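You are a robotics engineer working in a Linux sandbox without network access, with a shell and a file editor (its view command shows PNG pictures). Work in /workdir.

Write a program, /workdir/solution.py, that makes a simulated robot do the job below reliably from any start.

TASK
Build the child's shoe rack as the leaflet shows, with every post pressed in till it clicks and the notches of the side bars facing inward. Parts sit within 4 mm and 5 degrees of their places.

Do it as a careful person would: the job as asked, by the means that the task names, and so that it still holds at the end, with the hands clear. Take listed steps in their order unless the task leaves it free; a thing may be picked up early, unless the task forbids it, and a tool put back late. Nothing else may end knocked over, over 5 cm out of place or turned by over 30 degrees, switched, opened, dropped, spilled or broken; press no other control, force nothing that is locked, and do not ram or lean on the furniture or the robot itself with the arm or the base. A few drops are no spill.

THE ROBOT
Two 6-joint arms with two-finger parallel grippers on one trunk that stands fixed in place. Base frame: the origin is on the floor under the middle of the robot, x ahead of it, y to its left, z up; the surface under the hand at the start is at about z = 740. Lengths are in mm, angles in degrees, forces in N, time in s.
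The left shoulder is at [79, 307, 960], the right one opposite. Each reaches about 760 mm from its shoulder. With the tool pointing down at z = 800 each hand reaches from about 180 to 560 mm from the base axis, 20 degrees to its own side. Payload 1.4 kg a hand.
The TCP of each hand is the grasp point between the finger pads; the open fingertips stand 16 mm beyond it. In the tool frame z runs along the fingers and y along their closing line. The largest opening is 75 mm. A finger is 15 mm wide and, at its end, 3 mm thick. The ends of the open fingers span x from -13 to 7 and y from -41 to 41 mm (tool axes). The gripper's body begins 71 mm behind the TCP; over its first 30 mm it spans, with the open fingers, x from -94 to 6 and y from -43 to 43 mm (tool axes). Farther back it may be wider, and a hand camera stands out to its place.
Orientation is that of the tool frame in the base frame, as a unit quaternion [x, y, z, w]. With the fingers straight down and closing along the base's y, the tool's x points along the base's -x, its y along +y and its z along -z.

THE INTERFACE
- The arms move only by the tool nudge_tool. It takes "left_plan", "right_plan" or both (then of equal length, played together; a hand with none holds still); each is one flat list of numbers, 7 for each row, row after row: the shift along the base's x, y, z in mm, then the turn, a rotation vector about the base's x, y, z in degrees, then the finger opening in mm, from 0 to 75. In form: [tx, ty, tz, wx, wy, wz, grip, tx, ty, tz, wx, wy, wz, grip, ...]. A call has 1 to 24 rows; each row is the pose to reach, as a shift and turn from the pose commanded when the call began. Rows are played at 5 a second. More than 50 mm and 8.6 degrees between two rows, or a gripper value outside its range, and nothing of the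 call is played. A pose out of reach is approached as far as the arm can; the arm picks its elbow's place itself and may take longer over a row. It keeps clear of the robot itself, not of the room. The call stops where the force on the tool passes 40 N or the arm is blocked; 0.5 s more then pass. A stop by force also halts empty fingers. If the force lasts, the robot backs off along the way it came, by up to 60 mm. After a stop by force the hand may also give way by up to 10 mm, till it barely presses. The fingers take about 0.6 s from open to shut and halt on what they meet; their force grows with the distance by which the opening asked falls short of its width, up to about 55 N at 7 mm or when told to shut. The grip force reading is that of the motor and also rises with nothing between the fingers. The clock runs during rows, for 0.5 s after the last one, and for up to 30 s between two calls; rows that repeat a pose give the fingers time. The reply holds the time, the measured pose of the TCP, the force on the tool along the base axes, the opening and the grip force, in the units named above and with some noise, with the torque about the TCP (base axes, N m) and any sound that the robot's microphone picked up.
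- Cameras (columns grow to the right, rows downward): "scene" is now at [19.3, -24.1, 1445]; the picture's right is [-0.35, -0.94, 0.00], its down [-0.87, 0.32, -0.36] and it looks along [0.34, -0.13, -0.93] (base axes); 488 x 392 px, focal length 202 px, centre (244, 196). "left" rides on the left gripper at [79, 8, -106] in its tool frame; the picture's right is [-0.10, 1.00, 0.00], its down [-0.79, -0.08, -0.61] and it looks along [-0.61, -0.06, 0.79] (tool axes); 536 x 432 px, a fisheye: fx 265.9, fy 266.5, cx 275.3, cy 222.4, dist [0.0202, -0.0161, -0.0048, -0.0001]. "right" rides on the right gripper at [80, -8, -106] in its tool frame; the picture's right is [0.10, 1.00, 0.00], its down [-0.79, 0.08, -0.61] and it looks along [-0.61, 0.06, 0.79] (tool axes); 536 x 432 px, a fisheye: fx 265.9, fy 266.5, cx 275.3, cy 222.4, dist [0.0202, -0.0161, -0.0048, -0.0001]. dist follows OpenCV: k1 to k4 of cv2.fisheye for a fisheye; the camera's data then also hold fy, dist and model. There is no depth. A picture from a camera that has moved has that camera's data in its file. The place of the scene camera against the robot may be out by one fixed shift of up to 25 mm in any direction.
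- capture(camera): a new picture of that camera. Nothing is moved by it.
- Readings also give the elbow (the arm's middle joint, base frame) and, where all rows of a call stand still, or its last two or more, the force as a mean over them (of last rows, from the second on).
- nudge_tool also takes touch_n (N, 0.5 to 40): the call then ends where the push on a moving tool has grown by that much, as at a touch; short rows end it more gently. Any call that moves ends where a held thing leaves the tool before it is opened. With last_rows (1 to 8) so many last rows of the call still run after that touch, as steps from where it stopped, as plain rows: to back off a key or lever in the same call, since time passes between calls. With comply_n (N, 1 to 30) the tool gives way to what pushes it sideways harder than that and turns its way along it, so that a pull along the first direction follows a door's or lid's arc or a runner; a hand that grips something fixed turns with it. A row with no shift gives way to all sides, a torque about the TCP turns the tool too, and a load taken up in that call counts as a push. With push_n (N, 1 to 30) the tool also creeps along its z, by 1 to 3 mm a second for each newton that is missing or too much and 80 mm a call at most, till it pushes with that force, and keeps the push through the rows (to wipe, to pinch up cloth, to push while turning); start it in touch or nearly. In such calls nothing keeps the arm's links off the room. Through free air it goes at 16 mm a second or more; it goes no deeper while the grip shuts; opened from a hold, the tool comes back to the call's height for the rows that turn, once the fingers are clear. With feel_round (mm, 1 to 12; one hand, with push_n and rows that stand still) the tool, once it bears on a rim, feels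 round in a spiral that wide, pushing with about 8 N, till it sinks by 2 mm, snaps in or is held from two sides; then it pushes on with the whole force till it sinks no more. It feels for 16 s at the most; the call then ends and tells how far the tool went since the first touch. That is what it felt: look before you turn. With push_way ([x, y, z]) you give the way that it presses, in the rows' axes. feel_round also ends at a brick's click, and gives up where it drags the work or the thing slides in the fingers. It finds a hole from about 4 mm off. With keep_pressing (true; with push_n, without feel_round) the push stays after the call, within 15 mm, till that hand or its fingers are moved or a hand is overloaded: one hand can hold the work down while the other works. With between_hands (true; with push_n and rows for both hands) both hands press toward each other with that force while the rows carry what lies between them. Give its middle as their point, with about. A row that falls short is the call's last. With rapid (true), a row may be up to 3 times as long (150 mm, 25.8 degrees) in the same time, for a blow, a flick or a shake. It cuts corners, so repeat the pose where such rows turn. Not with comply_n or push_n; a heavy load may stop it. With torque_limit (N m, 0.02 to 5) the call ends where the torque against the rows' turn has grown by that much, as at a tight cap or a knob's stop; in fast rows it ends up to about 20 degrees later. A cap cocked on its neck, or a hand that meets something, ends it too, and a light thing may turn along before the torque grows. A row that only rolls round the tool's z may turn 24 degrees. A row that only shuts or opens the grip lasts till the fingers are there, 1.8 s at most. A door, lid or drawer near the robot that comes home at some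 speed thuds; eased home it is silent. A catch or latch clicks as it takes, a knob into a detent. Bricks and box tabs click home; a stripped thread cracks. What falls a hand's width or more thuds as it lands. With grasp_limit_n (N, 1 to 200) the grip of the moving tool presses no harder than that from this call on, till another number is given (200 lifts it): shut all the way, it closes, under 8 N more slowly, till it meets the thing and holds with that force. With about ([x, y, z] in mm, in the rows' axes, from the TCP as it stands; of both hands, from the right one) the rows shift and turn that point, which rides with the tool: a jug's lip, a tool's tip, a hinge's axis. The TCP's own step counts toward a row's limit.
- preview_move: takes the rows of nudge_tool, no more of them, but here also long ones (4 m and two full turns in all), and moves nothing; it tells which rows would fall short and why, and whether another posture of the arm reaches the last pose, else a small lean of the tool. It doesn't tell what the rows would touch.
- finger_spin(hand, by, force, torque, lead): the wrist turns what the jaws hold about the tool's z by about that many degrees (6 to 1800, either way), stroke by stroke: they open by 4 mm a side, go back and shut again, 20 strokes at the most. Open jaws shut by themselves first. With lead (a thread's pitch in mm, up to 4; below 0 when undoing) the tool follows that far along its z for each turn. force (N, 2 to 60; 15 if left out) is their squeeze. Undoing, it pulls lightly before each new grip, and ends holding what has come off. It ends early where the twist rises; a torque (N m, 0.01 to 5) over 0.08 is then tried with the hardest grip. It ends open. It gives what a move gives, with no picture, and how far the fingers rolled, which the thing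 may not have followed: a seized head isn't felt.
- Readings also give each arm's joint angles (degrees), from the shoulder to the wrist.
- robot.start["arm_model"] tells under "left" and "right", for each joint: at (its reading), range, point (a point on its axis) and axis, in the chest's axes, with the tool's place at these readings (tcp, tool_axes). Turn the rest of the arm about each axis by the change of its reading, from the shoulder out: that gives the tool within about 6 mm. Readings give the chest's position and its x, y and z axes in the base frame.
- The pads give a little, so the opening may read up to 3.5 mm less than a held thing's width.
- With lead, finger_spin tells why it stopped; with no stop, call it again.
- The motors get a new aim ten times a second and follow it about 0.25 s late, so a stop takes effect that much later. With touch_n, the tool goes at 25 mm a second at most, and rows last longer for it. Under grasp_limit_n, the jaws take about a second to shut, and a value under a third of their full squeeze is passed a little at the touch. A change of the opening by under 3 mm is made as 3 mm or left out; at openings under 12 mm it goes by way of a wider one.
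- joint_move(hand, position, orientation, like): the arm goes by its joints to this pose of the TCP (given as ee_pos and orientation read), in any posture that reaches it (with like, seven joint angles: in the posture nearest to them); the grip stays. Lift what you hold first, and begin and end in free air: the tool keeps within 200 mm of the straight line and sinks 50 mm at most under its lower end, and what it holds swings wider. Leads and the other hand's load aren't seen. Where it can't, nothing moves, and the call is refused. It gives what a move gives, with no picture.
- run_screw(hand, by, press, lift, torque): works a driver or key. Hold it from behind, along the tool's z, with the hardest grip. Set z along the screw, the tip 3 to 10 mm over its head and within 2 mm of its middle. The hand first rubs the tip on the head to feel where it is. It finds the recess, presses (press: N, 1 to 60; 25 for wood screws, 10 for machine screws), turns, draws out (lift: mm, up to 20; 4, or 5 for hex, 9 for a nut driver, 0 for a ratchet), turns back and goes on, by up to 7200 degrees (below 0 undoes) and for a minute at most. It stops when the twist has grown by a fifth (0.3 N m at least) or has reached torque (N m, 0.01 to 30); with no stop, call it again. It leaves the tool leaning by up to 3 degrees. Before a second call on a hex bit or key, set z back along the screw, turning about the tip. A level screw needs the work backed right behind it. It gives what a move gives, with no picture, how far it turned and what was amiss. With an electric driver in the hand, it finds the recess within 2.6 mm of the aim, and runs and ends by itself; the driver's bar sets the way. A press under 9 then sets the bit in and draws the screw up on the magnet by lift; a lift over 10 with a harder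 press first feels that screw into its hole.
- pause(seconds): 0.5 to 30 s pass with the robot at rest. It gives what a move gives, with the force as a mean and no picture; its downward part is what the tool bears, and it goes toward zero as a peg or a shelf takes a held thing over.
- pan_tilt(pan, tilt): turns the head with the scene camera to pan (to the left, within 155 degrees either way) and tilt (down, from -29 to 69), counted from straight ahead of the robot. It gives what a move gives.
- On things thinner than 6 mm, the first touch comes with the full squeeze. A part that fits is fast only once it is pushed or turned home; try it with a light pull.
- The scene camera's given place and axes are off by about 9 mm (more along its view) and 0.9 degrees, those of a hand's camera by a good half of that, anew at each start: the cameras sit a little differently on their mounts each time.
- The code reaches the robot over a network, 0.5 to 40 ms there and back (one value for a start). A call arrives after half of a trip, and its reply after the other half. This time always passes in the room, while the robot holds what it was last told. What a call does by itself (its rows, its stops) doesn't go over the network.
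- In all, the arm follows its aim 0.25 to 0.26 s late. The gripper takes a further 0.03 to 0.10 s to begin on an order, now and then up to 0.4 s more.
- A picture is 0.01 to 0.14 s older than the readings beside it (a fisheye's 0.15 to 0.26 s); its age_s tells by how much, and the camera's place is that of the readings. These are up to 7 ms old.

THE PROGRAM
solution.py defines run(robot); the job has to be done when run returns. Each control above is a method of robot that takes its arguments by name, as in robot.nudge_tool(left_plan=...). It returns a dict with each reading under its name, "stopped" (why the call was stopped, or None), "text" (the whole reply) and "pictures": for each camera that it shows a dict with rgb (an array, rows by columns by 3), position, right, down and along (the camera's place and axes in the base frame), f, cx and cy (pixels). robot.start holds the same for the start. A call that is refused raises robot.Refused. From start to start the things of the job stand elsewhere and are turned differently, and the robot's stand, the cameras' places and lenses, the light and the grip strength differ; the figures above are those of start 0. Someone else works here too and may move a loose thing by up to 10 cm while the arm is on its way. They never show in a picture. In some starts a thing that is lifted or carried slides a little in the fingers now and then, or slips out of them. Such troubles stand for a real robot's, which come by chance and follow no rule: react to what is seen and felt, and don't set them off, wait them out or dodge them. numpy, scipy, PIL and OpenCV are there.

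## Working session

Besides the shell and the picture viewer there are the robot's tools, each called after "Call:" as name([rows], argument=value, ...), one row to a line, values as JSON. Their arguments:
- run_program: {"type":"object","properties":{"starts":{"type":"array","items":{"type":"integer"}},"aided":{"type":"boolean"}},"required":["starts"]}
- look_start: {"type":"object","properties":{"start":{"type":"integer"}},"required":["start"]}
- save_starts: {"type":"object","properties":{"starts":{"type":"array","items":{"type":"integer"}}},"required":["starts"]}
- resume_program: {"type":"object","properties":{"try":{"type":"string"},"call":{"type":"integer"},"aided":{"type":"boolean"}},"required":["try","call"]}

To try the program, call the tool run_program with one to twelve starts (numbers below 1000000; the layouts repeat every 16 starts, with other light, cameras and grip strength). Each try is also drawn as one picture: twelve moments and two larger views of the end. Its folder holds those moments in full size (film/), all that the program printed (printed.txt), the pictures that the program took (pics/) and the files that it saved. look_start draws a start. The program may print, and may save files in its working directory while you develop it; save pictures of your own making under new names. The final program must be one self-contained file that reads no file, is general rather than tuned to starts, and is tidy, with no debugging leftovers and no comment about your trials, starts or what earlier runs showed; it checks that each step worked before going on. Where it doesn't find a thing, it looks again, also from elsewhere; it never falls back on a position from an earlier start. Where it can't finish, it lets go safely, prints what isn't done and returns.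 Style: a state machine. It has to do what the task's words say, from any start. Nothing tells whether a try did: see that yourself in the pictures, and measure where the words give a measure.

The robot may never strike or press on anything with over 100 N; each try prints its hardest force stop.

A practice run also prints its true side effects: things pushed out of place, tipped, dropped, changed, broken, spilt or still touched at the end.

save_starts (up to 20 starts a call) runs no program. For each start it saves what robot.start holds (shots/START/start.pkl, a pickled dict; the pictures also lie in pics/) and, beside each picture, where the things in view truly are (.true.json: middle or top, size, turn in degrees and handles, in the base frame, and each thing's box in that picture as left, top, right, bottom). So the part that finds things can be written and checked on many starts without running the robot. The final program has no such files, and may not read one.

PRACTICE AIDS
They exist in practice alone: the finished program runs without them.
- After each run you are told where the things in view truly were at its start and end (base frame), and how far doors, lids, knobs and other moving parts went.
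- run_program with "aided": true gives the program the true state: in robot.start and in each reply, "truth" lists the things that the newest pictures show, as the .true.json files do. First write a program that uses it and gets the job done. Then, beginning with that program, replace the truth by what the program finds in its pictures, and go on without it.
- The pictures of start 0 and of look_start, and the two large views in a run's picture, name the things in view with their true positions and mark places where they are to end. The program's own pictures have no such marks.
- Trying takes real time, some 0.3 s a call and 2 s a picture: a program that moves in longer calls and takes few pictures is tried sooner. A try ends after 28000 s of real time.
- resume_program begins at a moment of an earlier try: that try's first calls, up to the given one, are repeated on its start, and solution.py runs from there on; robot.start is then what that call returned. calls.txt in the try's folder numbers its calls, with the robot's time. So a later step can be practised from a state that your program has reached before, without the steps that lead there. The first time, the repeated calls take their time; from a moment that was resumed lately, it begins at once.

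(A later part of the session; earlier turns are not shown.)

View /workdir/v/b.png

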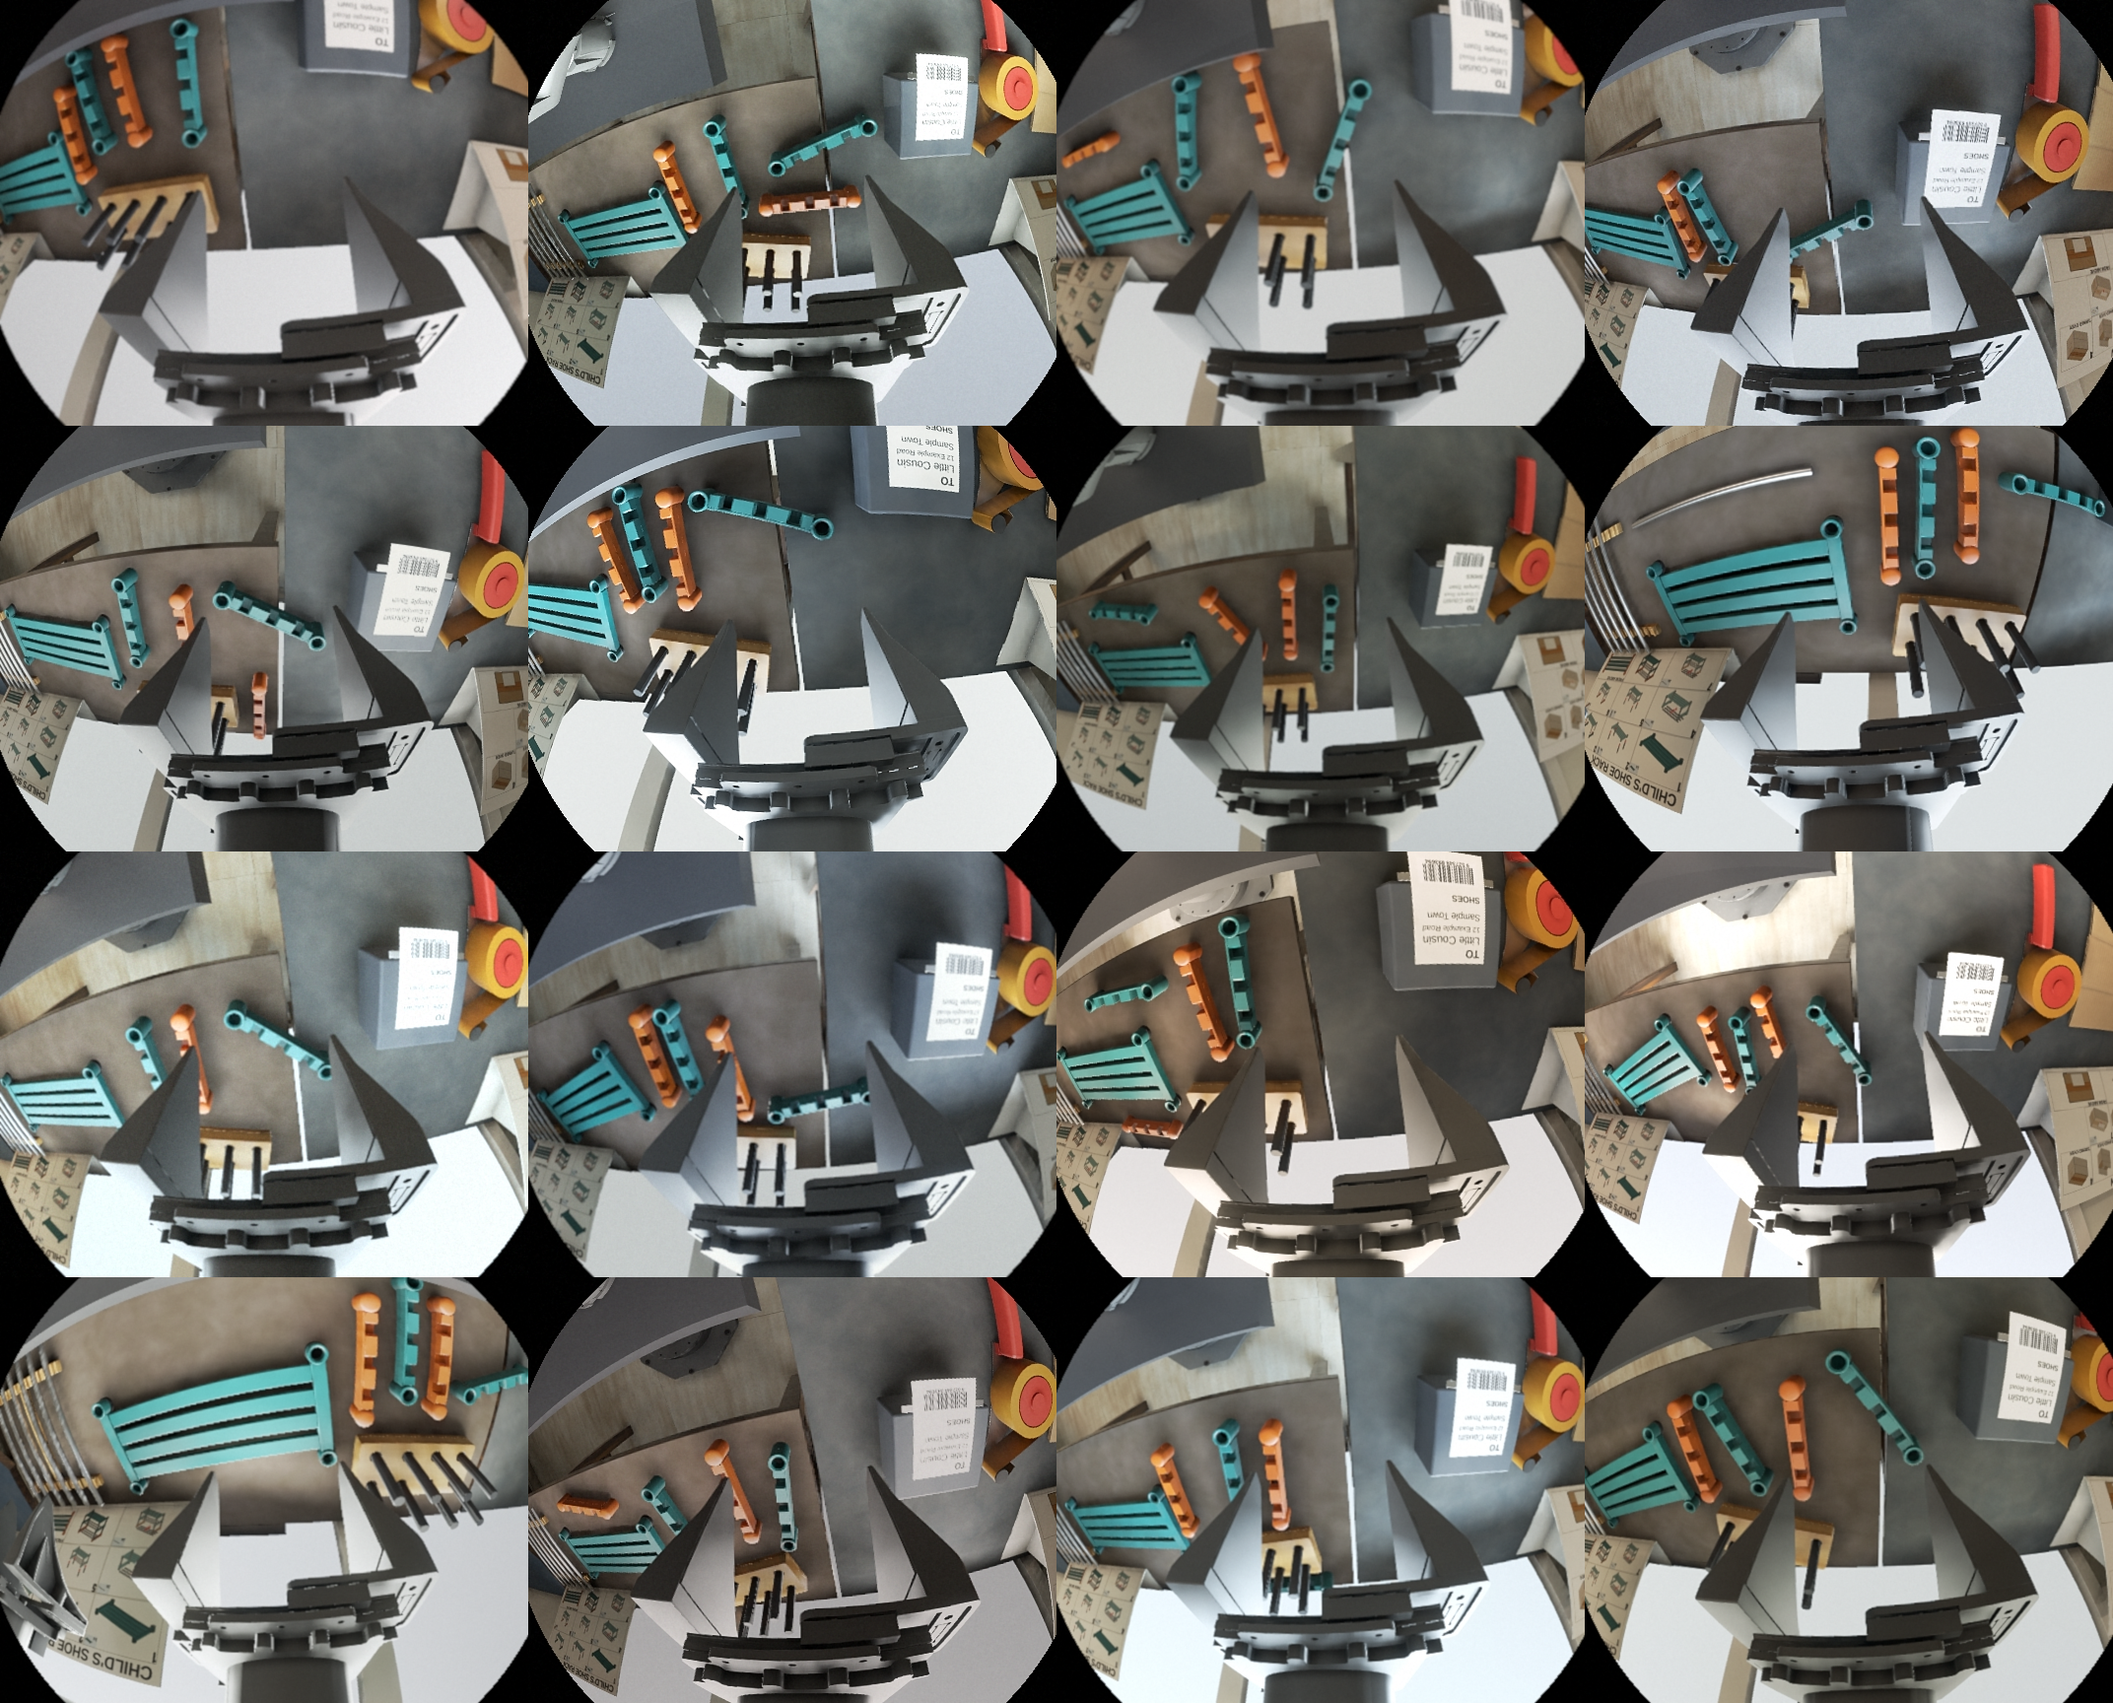

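```bash
cd /workdir; cat > solution.py <<'E'
import numpy as np, pickle, os, sys
from scipy.spatial.transform import Rotation as Ro
DOWN=np.diag([-1.,1,-1])
class A:
    def __init__(s,robot):
        s.robot=robot; s.r=robot.start
        s.p={h:np.array(s.r[h+'_ee_pos']) for h in('left','right')}
        s.R={h:Ro.from_quat(s.r[h+'_orientation']).as_matrix() for h in('left','right')}
    def go(s,h,p,R,g=75):
        d=np.array(p,float)-s.p[h]; w=Ro.from_matrix(R@s.R[h].T).as_rotvec(degrees=True)
        n=int(max(np.linalg.norm(d)/30,np.linalg.norm(w)/7))+1
        rows=[]
        for k in range(1,n+1): rows+=list(d*k/n)+list(w*k/n)+[g]
        rows+=rows[-7:]
        s.r=s.robot.nudge_tool(**{h+'_plan':[float(x) for x in rows]})
        s.p[h]=np.array(p,float); s.R[h]=R
        print('GO',h,p,'\n',s.r['text'],list(s.r['pictures'].keys()))
def run(robot):
    print(os.getcwd(), os.path.exists('/workdir/mont.py'), [m for m in dir(robot) if not m.startswith('_')])
    for t in robot.start.get('truth',[]): print(t)
    a=A(robot)
    rot=lambda ax,d:Ro.from_euler(ax,d,degrees=True).as_matrix()
    a.go('right',[430,-350,1020],rot('y',-55)@DOWN)
    r=robot.capture(camera='right'); print(r.keys(), r['text'])
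    a.go('right',[500,-330,1040],rot('y',-60)@DOWN)
    r=robot.capture(camera='right')
    a.go('right',[500,-200,1040],rot('y',-60)@DOWN)
    r=robot.capture(camera='right')
    a.go('right',[300,-450,1000],DOWN)
    r=robot.capture(camera='scene')
    a.go('left',[300,300,830],DOWN)
    r=robot.capture(camera='left')
    a.go('left',[260,200,830],DOWN)
    r=robot.capture(camera='left')
    print(r.get('truth'))
E
```

```text
(no output)
```

Call:
run_program(starts=[4], aided=true)

```text
start 4: the program ran to its end; ended at 12 s after 12 calls; force stops 0; side effects: none; picture: runs/003_start4/film.png
truly, at the start (base frame, mm): bottom shelf middle [447.0, -34.0, 753.0], turned -98.0 degrees; middle side bar middle [379.0, 434.0, 760.0], turned 153.0 degrees; middle side bar middle [388.0, 208.0, 760.0], turned 83.0 degrees; rack rail middle [475.0, -259.0, 758.0], turned 0.0 degrees; rack rail middle [475.0, -299.0, 758.0], turned 0.0 degrees; rack rail middle [475.0, -339.0, 758.0], turned 0.0 degrees; top side bar middle [421.0, 300.0, 759.0], turned -93.0 degrees; top side bar middle [590.0, 407.0, 759.0], turned -93.0 degrees; rack rail middle [475.0, -379.0, 758.0], turned 0.0 degrees; rack rail middle [475.0, -419.0, 758.0], turned 0.0 degrees; rack rail middle [475.0, -459.0, 758.0], turned 0.0 degrees; rack post middle [566.0, 336.0, 807.0], turned -90.0 degrees; rack post middle [566.0, 286.0, 807.0], turned -90.0 degrees; rack post middle [566.0, 236.0, 807.0], turned -90.0 degrees; rack post middle [566.0, 186.0, 807.0], turned -90.0 degrees; rack post middle [616.0, 336.0, 807.0], turned -90.0 degrees
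truly, at the end (base frame, mm): bottom shelf middle [447.0, -34.0, 753.0], turned -98.0 degrees; middle side bar middle [379.0, 434.0, 760.0], turned 153.0 degrees; middle side bar middle [388.0, 208.0, 760.0], turned 83.0 degrees; rack rail middle [475.0, -259.0, 758.0], turned 0.0 degrees; rack rail middle [475.0, -299.0, 758.0], turned 0.0 degrees; rack rail middle [475.0, -339.0, 758.0], turned 0.0 degrees; top side bar middle [421.0, 300.0, 759.0], turned -93.0 degrees; top side bar middle [590.0, 407.0, 759.0], turned -93.0 degrees; rack rail middle [475.0, -379.0, 758.0], turned 0.0 degrees; rack rail middle [475.0, -419.0, 758.0], turned 0.0 degrees; rack rail middle [475.0, -459.0, 758.0], turned 0.0 degrees; rack post middle [566.0, 336.0, 807.0], turned -90.0 degrees; rack post middle [566.0, 286.0, 807.0], turned -90.0 degrees; rack post middle [566.0, 236.0, 807.0], turned -90.0 degrees; rack post middle [566.0, 186.0, 807.0], turned -90.0 degrees; rack post middle [616.0, 336.0, 807.0], turned -90.0 degrees
89.0, -27.3]
right_elbow: [116.1, -328.9, 1221.0]
left joints allow a turn about the tool's z of: [150.0, -100.0]
chest position: [-0.0, 0.1, 959.8]
chest axes: [[1.0, 0.0, 0.0], [0.0, 1.0, 0.0], [0.0, 0.0, 1.0]]
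head pan, tilt: [2.6, 58.2] []
[{'name': 'bottom shelf', 'centre': [447.0, -34.0, 753.0], 'size': [337.0, 171.0, 26.0], 'yaw': -98.0, 'tilt': 0, 'foot_top_z': [740.0, 766.0]}, {'name': 'middle side bar', 'centre': [379.0, 434.0, 760.0], 'size': [25.0, 170.0, 40.0], 'yaw': 153.0, 'tilt': 0, 'foot_top_z': [740.0, 780.0]}, {'name': 'middle side bar', 'centre': [388.0, 208.0, 760.0], 'size': [25.0, 170.0, 40.0], 'yaw': 83.0, 'tilt': 0, 'foot_top_z': [740.0, 780.0]}, {'name': 'rack rail', 'centre': [475.0, -259.0, 758.0], 'size': [320.0, 12.0, 12.0], 'yaw': 0.0, 'tilt': 7, 'foot_top_z': [751.0, 765.0]}, {'name': 'rack rail', 'centre': [475.0, -299.0, 758.0], 'size': [320.0, 12.0, 12.0], 'yaw': 0.0, 'tilt': 7, 'foot_top_z': [751.0, 765.0]}, {'name': 'rack rail', 'centre': [475.0, -339.0, 758.0], 'size': [320.0, 12.0, 12.0], 'yaw': 0.0, 'tilt': 7, 'foot_top_z': [751.0, 765.0]}, {'name': 'top side bar', 'centre': [421.0, 300.0, 759.0], 'size': [25.0, 170.0, 38.0], 'yaw': -93.0, 'tilt': 0, 'foot_top_z': [740.0, 778.0]}, {'name': 'top side bar', 'centre': [590.0, 407.0, 759.0], 'size': [25.0, 170.0, 38.0], 'yaw': -93.0, 'tilt': 0, 'foot_top_z': [740.0, 778.0]}, {'name': 'rack rail', 'centre': [475.0, -379.0, 758.0], 'size': [320.0, 12.0, 12.0], 'yaw': 0.0, 'tilt': 7, 'foot_top_z': [751.0, 765.0]}, {'name': 'rack rail', 'centre': [475.0, -419.0, 758.0], 'size': [320.0, 12.0, 12.0], 'yaw': 0.0, 'tilt': 7, 'foot_top_z': [751.0, 765.0]}, {'name': 'rack rail', 'centre': [475.0, -459.0, 758.0], 'size': [320.0, 12.0, 12.0], 'yaw': 0.0, 'tilt': 7, 'foot_top_z': [751.0, 765.0]}, {'name': 'rack post', 'centre': [566.0, 336.0, 807.0], 'size': [16.0, 16.0, 118.0], 'yaw': -90.0, 'tilt': 0, 'foot_top_z': [748.0, 866.0]}, {'name': 'rack post', 'centre': [566.0, 286.0, 807.0], 'size': [16.0, 16.0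, 118.0], 'yaw': -90.0, 'tilt': 0, 'foot_top_z': [748.0, 866.0]}, {'name': 'rack post', 'centre': [566.0, 236.0, 807.0], 'size': [16.0, 16.0, 118.0], 'yaw': -90.0, 'tilt': 0, 'foot_top_z': [748.0, 866.0]}, {'name': 'rack post', 'centre': [566.0, 186.0, 807.0], 'size': [16.0, 16.0, 118.0], 'yaw': -90.0, 'tilt': 0, 'foot_top_z': [748.0, 866.0]}, {'name': 'rack post', 'centre': [616.0, 336.0, 807.0], 'size': [16.0, 16.0, 118.0], 'yaw': -90.0, 'tilt': 0, 'foot_top_z': [748.0, 866.0]}]
```

```bash
cd /workdir; ls -R runs/003_start4; head -c 4500 runs/003_start4/printed.txt | cut -c1-400 | grep -v "^{'name"; cat runs/003_start4/calls.txt | cut -c1-200
```

```text
runs/003_start4:
calls.txt
film
film.png
pics
printed.txt
solution.py

runs/003_start4/film:
00_0s.png
01_0s.png
02_5s.png
03_5s.png
04_5s.png
05_5s.png
06_8s.png
07_8s.png
08_8s.png
09_8s.png
10_12s.png
11_12s.png

runs/003_start4/pics:
000_left.json
000_left.png
000_right.json
000_right.png
000_scene.json
000_scene.png
002_right.json
002_right.png
004_right.json
004_right.png
007_right.json
007_right.png
009_scene.json
009_scene.png
011_left.json
011_left.png
013_left.json
013_left.png
/workdir/runs/003_start4 True ['Refused', 'start']
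GO right [430, -350, 1020] 
 t: 2.3
left_ee_pos: [269.9, 447.3, 958.7]
left_orientation: [-0.009, 1.0, -0.01, -0.011]
left_contact_force: [0.3, 0.7, -0.1]
left_ft_torque: [-0.01, 0.02, -0.02]
left_grip_width: 74.9
left_grasp_force: 0.1
left_joint angles: [-30.5, 6.5, 0.0, 102.8, 72.4, 89.6, -29.4]
left_elbow: [103.1, 324.9, 1222.1]
right_ee_pos: [428.9, -349.5, 1015.4]
right_orientation: [0.012, 0.895, -0.002, 0.446]
right_contact_force: [4.2, 0.1, 1.9]
right_ft_torque: [0.05, 0.07, -0.04]
right_grip_width: 74.9
right_grasp_force: 0.0
right_joint angles: [-10.3, -13.8, 0.0, 122.3, 19.0, 82.6, -5.1]
right_elbow: [18.0, -291.8, 1215.9]
right joints allow a turn about the tool's z of: [130.0, -110.0]
chest position: [-0.0, 0.1, 959.8]
chest axes: [[1.0, 0.0, 0.0], [0.0, 1.0, 0.0], [0.0, 0.0, 1.0]]
head pan, tilt: [2.6, 58.2] []
dict_keys(['stopped', 'text', 'taken', 'truth', 'pictures']) taken
GO right [500, -330, 1040] 
 t: 3.7
left_ee_pos: [269.9, 447.3, 958.7]
left_orientation: [-0.009, 1.0, -0.01, -0.011]
left_contact_force: [1.2, 0.2, 0.3]
left_ft_torque: [-0.02, 0.0, -0.03]
left_grip_width: 74.9
left_grasp_force: 0.1
left_joint angles: [-30.5, 6.5, 0.0, 102.8, 72.4, 89.6, -29.4]
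left_elbow: [103.1, 324.9, 1222.1]
right_ee_pos: [491.3, -330.3, 1030.6]
right_orientation: [-0.006, 0.874, 0.003, 0.486]
right_contact_force: [-4.2, -0.2, -1.7]
right_ft_torque: [0.0, 0.11, 0.09]
right_grip_width: 74.9
right_grasp_force: 0.1
right_joint angles: [-5.8, -4.0, 0.0, 114.2, 11.9, 84.4, -3.5]
right_elbow: [62.1, -300.2, 1223.1]
right joints allow a turn about the tool's z of: [120.0, -110.0]
chest position: [-0.0, 0.1, 959.8]
chest axes: [[1.0, 0.0, 0.0], [0.0, 1.0, 0.0], [0.0, 0.0, 1.0]]
head pan, tilt: [2.6, 58.2] []
GO right [500, -200, 1040] 
 t: 5.4
left_ee_pos: [269.9, 447.3, 958.7]
left_orientation: [-0.009, 1.0, -0.01, -0.011]
left_contact_force: [-0.2, -0.3, 0.6]
left_ft_torque: [0.01, 0.01, -0.02]
left_grip_width: 74.9
left_grasp_force: 0.1
left_joint angles: [-30.5, 6.5, 0.0, 102.8, 72.4, 89.6, -29.4]
left_elbow: [103.1, 324.9, 1222.1]
right_ee_pos: [495.7, -201.8, 1036.3]
right_orientation: [-0.011, 0.869, 0.004, 0.495]
right_contact_force: [-4.6, -2.9, -1.8]
right_ft_to
1 2.3 s nudge_tool
2 2.4 s capture
3 3.7 s nudge_tool
4 3.7 s capture
5 5.4 s nudge_tool
6 5.5 s capture
7 8.4 s nudge_tool
8 8.4 s capture
9 10.5 s nudge_tool
10 10.5 s capture
11 12.1 s nudge_tool
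12 12.1 s capture
```

```bash
cd /workdir; P=runs/003_start4/pics; python3 - <<'E'
import cv2
from mont import mont
P='runs/003_start4/pics/'
mont([cv2.imread(P+f)[::-1,::-1] for f in ['002_right.png','004_right.png','007_right.png']]+[cv2.imread(P+'009_scene.png')],'v/a.png',2,1.8)
mont([P+'011_left.png',P+'013_left.png'],'v/b.png',2,1.8)
E
```

```text
(no output)
```

View /workdir/v/a.png

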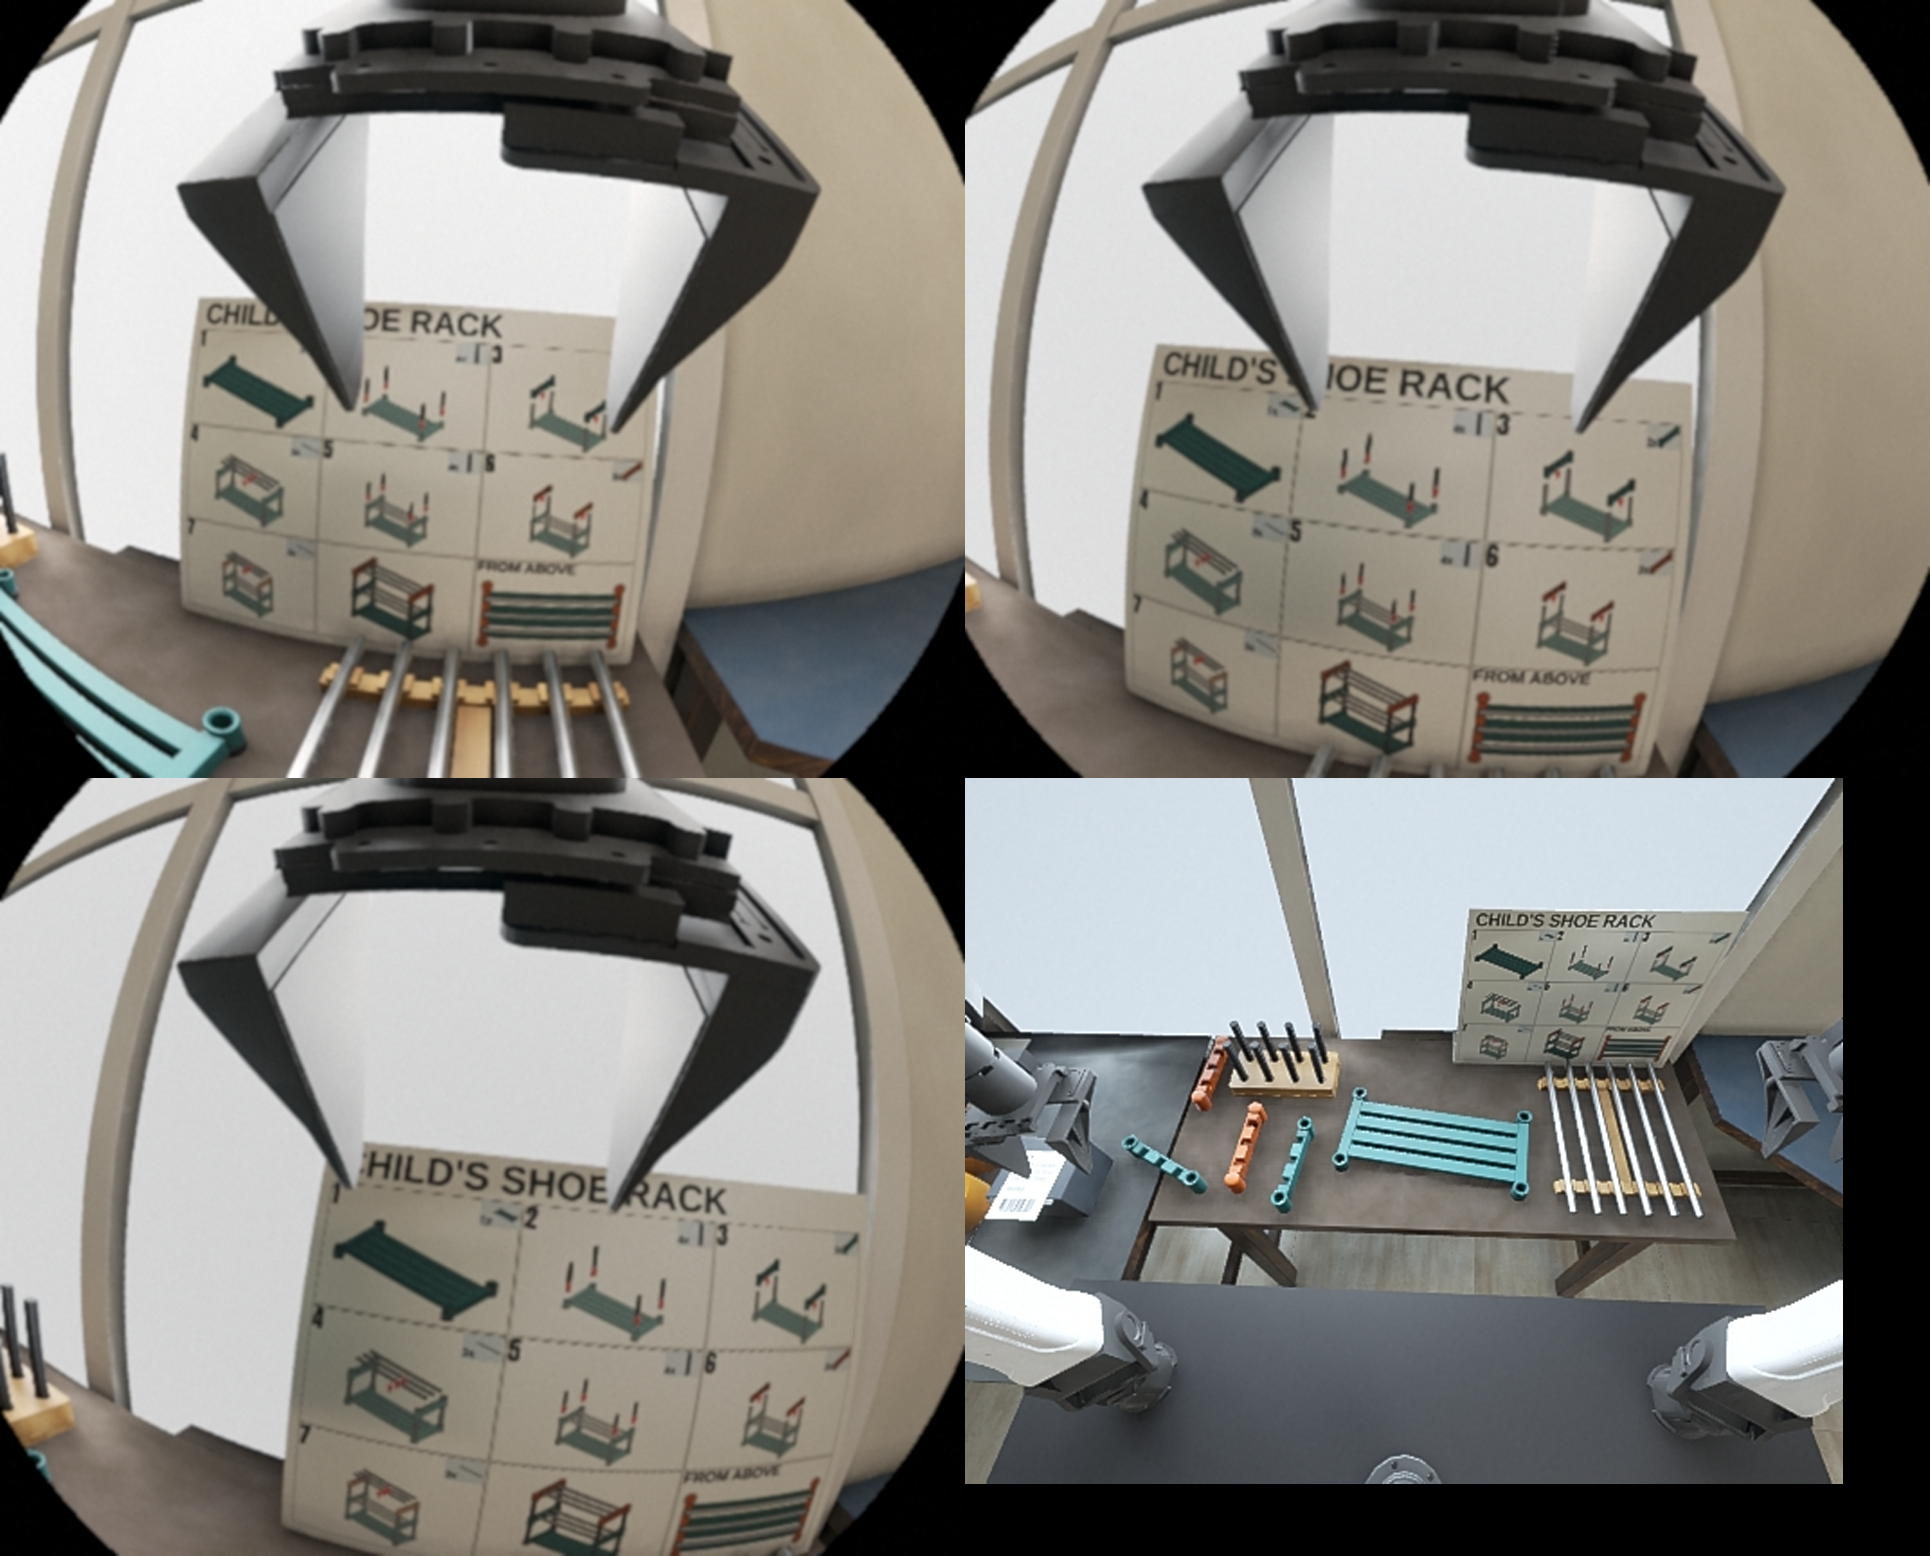

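View /workdir/v/b.png

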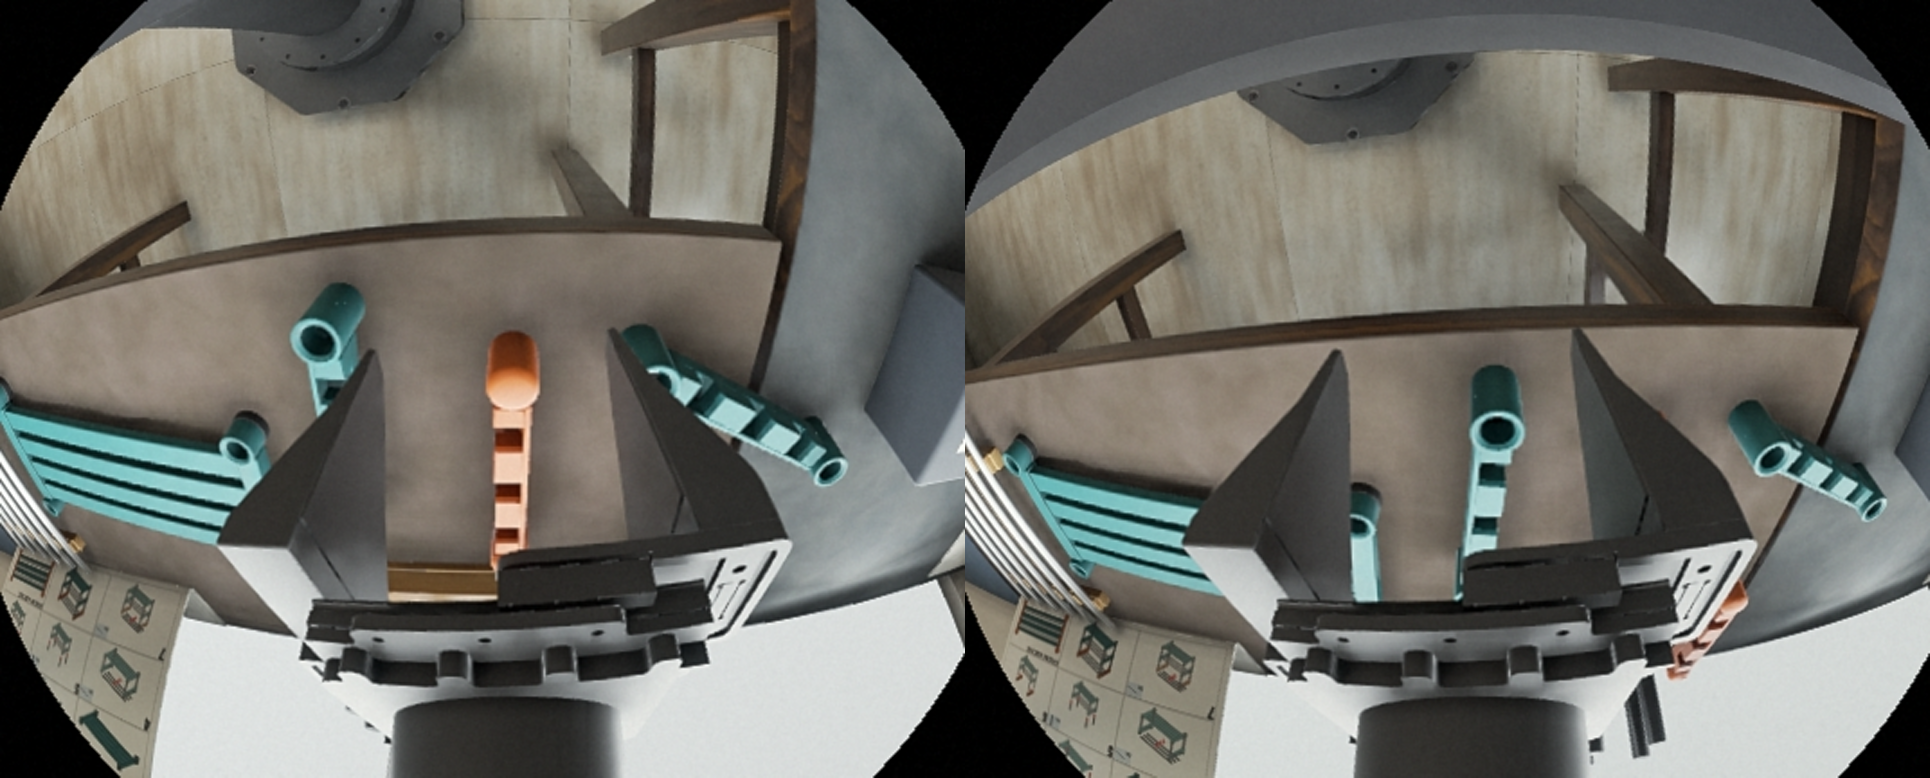

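View /workdir/runs/003_start4/film.png

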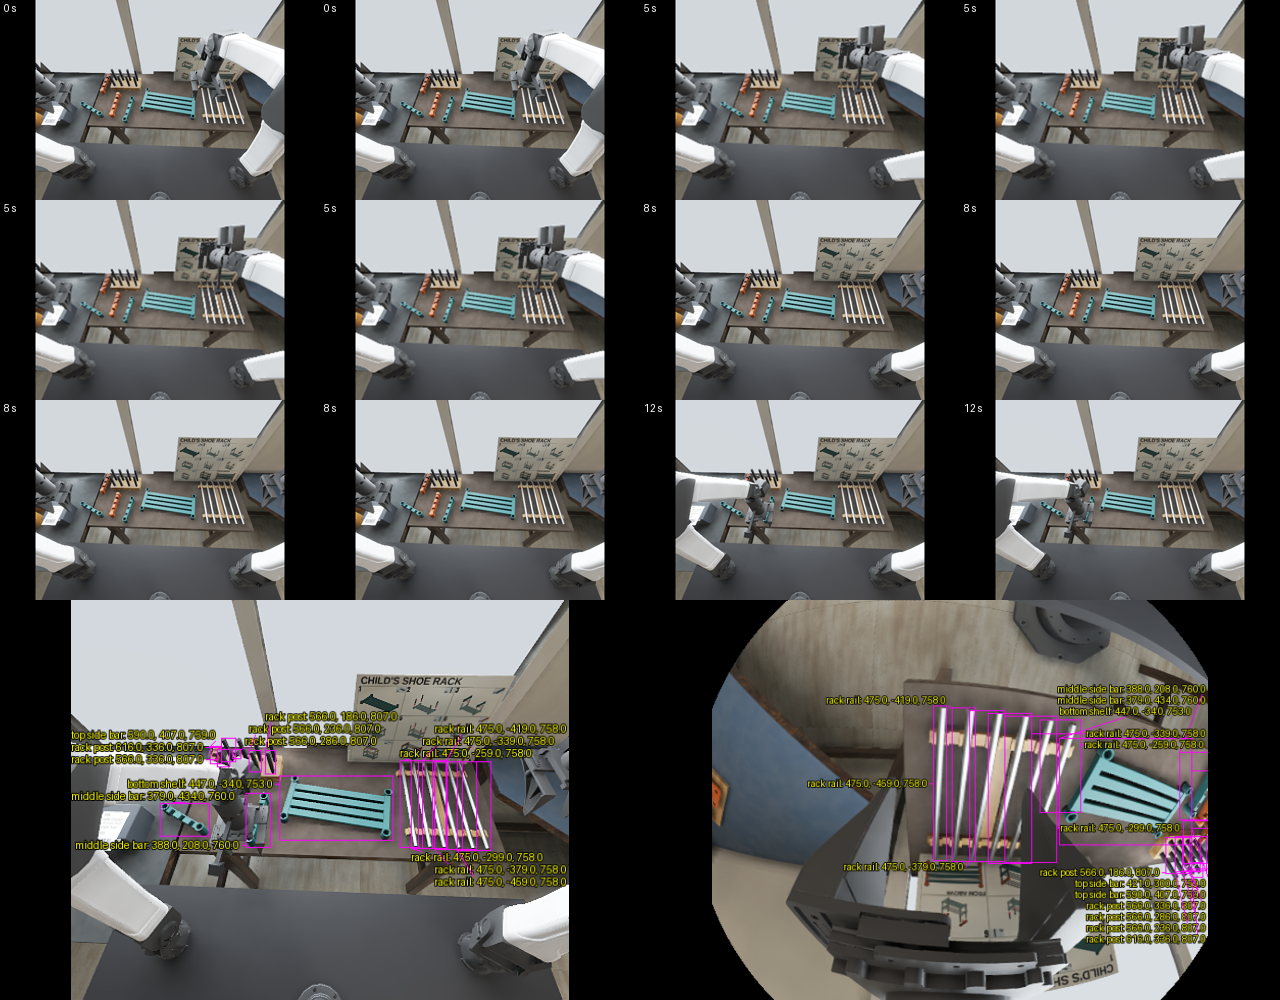

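```bash
mkdir -p /workdir/dev; cd /workdir/dev; cat > kin.py <<'E'
import numpy as np
from scipy.spatial.transform import Rotation as Ro
DOWN=np.diag([-1.,1,-1])
def hat(w): return np.array([[0,-w[2],w[1]],[w[2],0,-w[0]],[-w[1],w[0],0.]])
def expm(w):
    a=np.sqrt(w[0]**2+w[1]**2+w[2]**2)
    if a<1e-12: return np.eye(3)
    K=hat(np.asarray(w)/a); return np.eye(3)+np.sin(a)*K+(1-np.cos(a))*K@K
def logm(R): return Ro.from_matrix(R).as_rotvec()
def rot(ax,d): return expm(np.radians(d)*np.eye(3)['xyz'.index(ax)])
def pose(R,p):
    T=np.eye(4); T[:3,:3]=R; T[:3,3]=p; return T
def inv(T): return pose(T[:3,:3].T,-T[:3,:3].T@T[:3,3])
J=[0,1,3,4,5,6]
class Kin:
    def __init__(s,start,h):
        m=start['arm_model'][h]
        s.q0=np.radians(np.array(m['at'])[J]); s.lim=np.radians(np.array(m['range'])[J])
        s.pt=np.array(m['point'])[J]+np.array(start['chest position']); s.ax=np.array(m['axis'])[J]
        s.ax/=np.linalg.norm(s.ax,axis=1)[:,None]
        s.T0=pose(Ro.from_matrix(np.array(m['tool_axes']).T).as_matrix(),np.array(m['tcp'])+start['chest position'])
    def fk(s,q,full=False):
        R=np.eye(3); t=np.zeros(3); P=[];A=[]
        for i in range(6):
            P.append(R@s.pt[i]+t); A.append(R@s.ax[i])
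            E=expm(s.ax[i]*(q[i]-s.q0[i])); t=t+R@(s.pt[i]-E@s.pt[i]); R=R@E
        T=pose(R,t)@s.T0
        if not full: return T
        P=np.array(P);A=np.array(A)
        return T,np.vstack([np.cross(A,T[:3,3]-P).T,A.T]),P
    def ik(s,T,q=None,m=0.03):
        q=s.q0.copy() if q is None else q.copy()
        W=np.array([1,1,1,200,200,200.])
        for it in range(60):
            F,Jc,_=s.fk(q,True)
            e=np.r_[T[:3,3]-F[:3,3],logm(T[:3,:3]@F[:3,:3].T)]*W
            if np.linalg.norm(e)<0.01: break
            A=Jc*W[:,None]; d=np.linalg.solve(A.T@A+25*np.eye(6),A.T@e)
            d*=min(1,0.4/np.abs(d).max()); qn=np.clip(q+d,s.lim[:,0]+m,s.lim[:,1]-m)
            if np.abs(qn-q).max()<1e-5: break
            q=qn
        return q,np.linalg.norm(e)
E
python3 - <<'E'
import pickle,numpy as np
from kin import *
np.set_printoptions(precision=1,suppress=True,linewidth=160)
st=[pickle.load(open(f'../shots/{i}/start.pkl','rb')) for i in range(16)]
for h in ['left','right']:
    k=Kin(st[0],h)
    for s in st[:5]:
        q=np.radians(np.array(s[h+'_joint angles'])[J]); T=k.fk(q)
        print(T[:3,3]-s[h+'_ee_pos'],np.degrees(logm(T[:3,:3]@Ro.from_quat(s[h+'_orientation']).as_matrix().T)))
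k=Kin(st[0],'left')
T,Jc,P=k.fk(np.radians([0,0,90,0,90,0]),True); print(T,P,Jc[3:].T,sep='\n')
for z in [760,860,900,985,1020]:
  for yaw in [0,90]:
    out=[]
    for tilt in [0,15,30,45,60,75,90]:
        ok=[r for r in range(100,800,10) if k.ik(pose(rot('y',-tilt)@rot('z',yaw)@DOWN,[60+r,300,z]),np.radians([0,30,90,30,90,yaw]))[1]<0.5]
        out.append((min(ok),max(ok)) if ok else None)
    print(z,yaw,out)
E
```

```text
[0.3 0.2 0. ] [ 0. -0. -0.]
[-0.1  0.2 -0.4] [-0.   0.1  0. ]
[0.  0.  0.1] [-0.  -0.1 -0. ]
[ 0.1  0.1 -0. ] [ 0.   0.1 -0.1]
[-0.4  0.4 -0.2] [ 0.   0.1 -0. ]
[0.2 0.3 0. ] [-0.  -0.1 -0.1]
[-0.2  0.1  0.1] [-0.   0.1  0. ]
[-0.4  0.2 -0.2] [-0. -0. -0.]
[-0.2  0.2 -0.1] [0.1 0.  0. ]
[ 0.2 -0.2 -0.2] [-0.1 -0.  -0.1]
[[   0.    -0.     1.   565.4]
 [   0.     1.     0.   300.1]
 [  -1.     0.     0.  1239.9]
 [   0.     0.     0.     1. ]]
[[  60.   300.1  919. ]
 [  80.   300.1  959.9]
 [  79.9  300.  1223.9]
 [ 325.   300.  1284. ]
 [ 399.   300.2 1323.4]
 [ 434.4  300.2 1283.9]]
[[ 0.  0. -1.]
 [-0.  1.  0.]
 [-0.  1. -0.]
 [-0.  1. -0.]
 [ 0.  0.  1.]
 [-1. -0. -0.]]
760 0 [(100, 490), (130, 550), (190, 610), (260, 670), (320, 720), (470, 740), (590, 750)]
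760 90 [(100, 530), (160, 590), (230, 650), (280, 700), (100, 730), (100, 740), (600, 730)]
860 0 [(100, 470), (100, 530), (100, 600), (140, 660), (280, 710), (340, 750), (530, 770)]
860 90 [(100, 510), (100, 580), (100, 640), (100, 700), (100, 740), (100, 760), (110, 760)]
900 0 [(100, 450), (100, 520), (100, 590), (120, 650), (190, 710), (330, 750), (480, 770)]
900 90 [(100, 490), (100, 560), (100, 630), (100, 690), (100, 740), (100, 760), (110, 770)]
985 0 [(100, 360), (100, 470), (100, 550), (100, 620), (140, 680), (210, 740), (330, 770)]
985 90 [(120, 410), (100, 520), (110, 590), (130, 660), (150, 720), (160, 760), (350, 770)]
1020 0 [(170, 280), (100, 440), (100, 530), (100, 600), (100, 670), (190, 730), (240, 760)]
1020 90 [(200, 320), (130, 490), (120, 580), (130, 650), (150, 710), (170, 750), (330, 770)]
```

```bash
cd /workdir/dev; cat > base0.py <<'E'
import numpy as np, pickle
from kin import *
np.set_printoptions(precision=2,suppress=True,linewidth=180)
class B:
    def __init__(s,robot):
        s.robot=robot; s.r=robot.start; s.log=[]
        s.k={h:Kin(robot.start,h) for h in('left','right')} if 'arm_model' in robot.start else {h:Kin(pickle.load(open('/workdir/shots/0/start.pkl','rb')),h) for h in('left','right')}
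        s.cmd={h:s.meas(h) for h in s.k}; s.g={h:75 for h in s.k}
    def meas(s,h): return s.k[h].fk(s.q(h)) if False else pose(Ro.from_quat(s.r[h+'_orientation']).as_matrix(),s.r[h+'_ee_pos'])
    def q(s,h): return np.radians(np.array(s.r[h+'_joint angles'])[J])
    def play(s,h,Ts,g=None,tag='',**kw):
        if g is not None: s.g[h]=g
        C=s.cmd[h]; rows=[]
        for T in Ts: rows+=list(T[:3,3]-C[:3,3])+list(np.degrees(logm(T[:3,:3]@C[:3,:3].T)))+[s.g[h]]
        s.r=s.robot.nudge_tool(**{h+'_plan':[float(x) for x in rows]},**kw)
        s.cmd[h]=Ts[-1]
        qc,e=s.k[h].ik(Ts[-1],s.q(h),0)
        s.log.append(dict(kind='move',h=h,cmd=Ts[-1],qc=qc,r={k:v for k,v in s.r.items() if k!='pictures'},tag=tag))
        M=s.meas(h)
        extra=[l for l in s.r['text'].split('\n') if not l.startswith(('left_','right_','chest','head','t:')) and 'joints allow' not in l]
        print(tag,h,'p',M[:3,3],'dp',M[:3,3]-Ts[-1][:3,3],'dq',np.degrees(s.q(h)-qc),'F',s.r[h+'_contact_force'],'g',s.r[h+'_grip_width'],s.r['stopped'] or '',extra or '')
    def go(s,h,T,g=None,v=35,tag='',hold=1,**kw):
        C=s.cmd[h]; d=T[:3,3]-C[:3,3]; w=logm(T[:3,:3]@C[:3,:3].T)
        n=int(max(np.linalg.norm(d)/v,np.degrees(np.linalg.norm(w))/7))+1
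        Ts=[pose(expm(w*k/n)@C[:3,:3],C[:3,3]+d*k/n) for k in range(1,n+1)]+[T]*hold
        for i in range(0,len(Ts),24): s.play(h,Ts[i:i+24],g,tag,**kw)
    def cap(s,h,tag=''):
        s.r0=s.robot.pause(seconds=0.5); s.r=s.r0
        c=s.robot.capture(camera=h)
        s.log.append(dict(kind='pic',h=h,pic=c['pictures'][h],r={k:v for k,v in s.r.items() if k!='pictures'},truth=c.get('truth'),tag=tag))
    def save(s): pickle.dump(s.log,open('log.pkl','wb'))
def tool(p,az=0,tilt=0,roll=0): return pose(rot('z',az)@rot('y',-tilt)@rot('z',roll)@DOWN,np.array(p,float))
def shift(T,d): return pose(T[:3,:3],T[:3,3]+np.array(d,float))
E
cd ..; cat > solution.py <<'E'
import sys; sys.path.insert(0,'/workdir/dev')
from base0 import *
def run(robot):
    b=B(robot); h='left'
    b.go('right',tool([300,-450,1000]))
    T=tool([420,150,930],-20,20); b.go(h,T)
    for ax in range(3):
        for d in [1,2,3,4,6,8,6,4,2,0,-2,-4,-6,-8,0]:
            b.go(h,shift(T,np.eye(3)[ax]*d),tag='ax%d %d'%(ax,d))
    T=tool([600,50,830],-25,35); b.go(h,shift(T,[0,0,100]),g=0);b.go(h,T)
    for z in [780,765,760,755,750,745,740,735,730,725,720,715,710,700,690,710,730,750,780]:
        b.go(h,tool([600,50,z],-25,35),v=10,tag='z%d'%z,hold=2)
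    b.go(h,shift(T,[0,0,100]))
    b.go(h,tool([325,60,900]))
    b.go(h,tool([325,60,800]))
    for z in [780,765,760,755,750,745,740,735,730,725,720,730,750,780]:
        b.go(h,tool([325,60,z]),v=10,tag='z%d'%z,hold=2)
    b.go(h,tool([325,60,900]),g=75)
    b.save()
E
```

```text
(no output)
```

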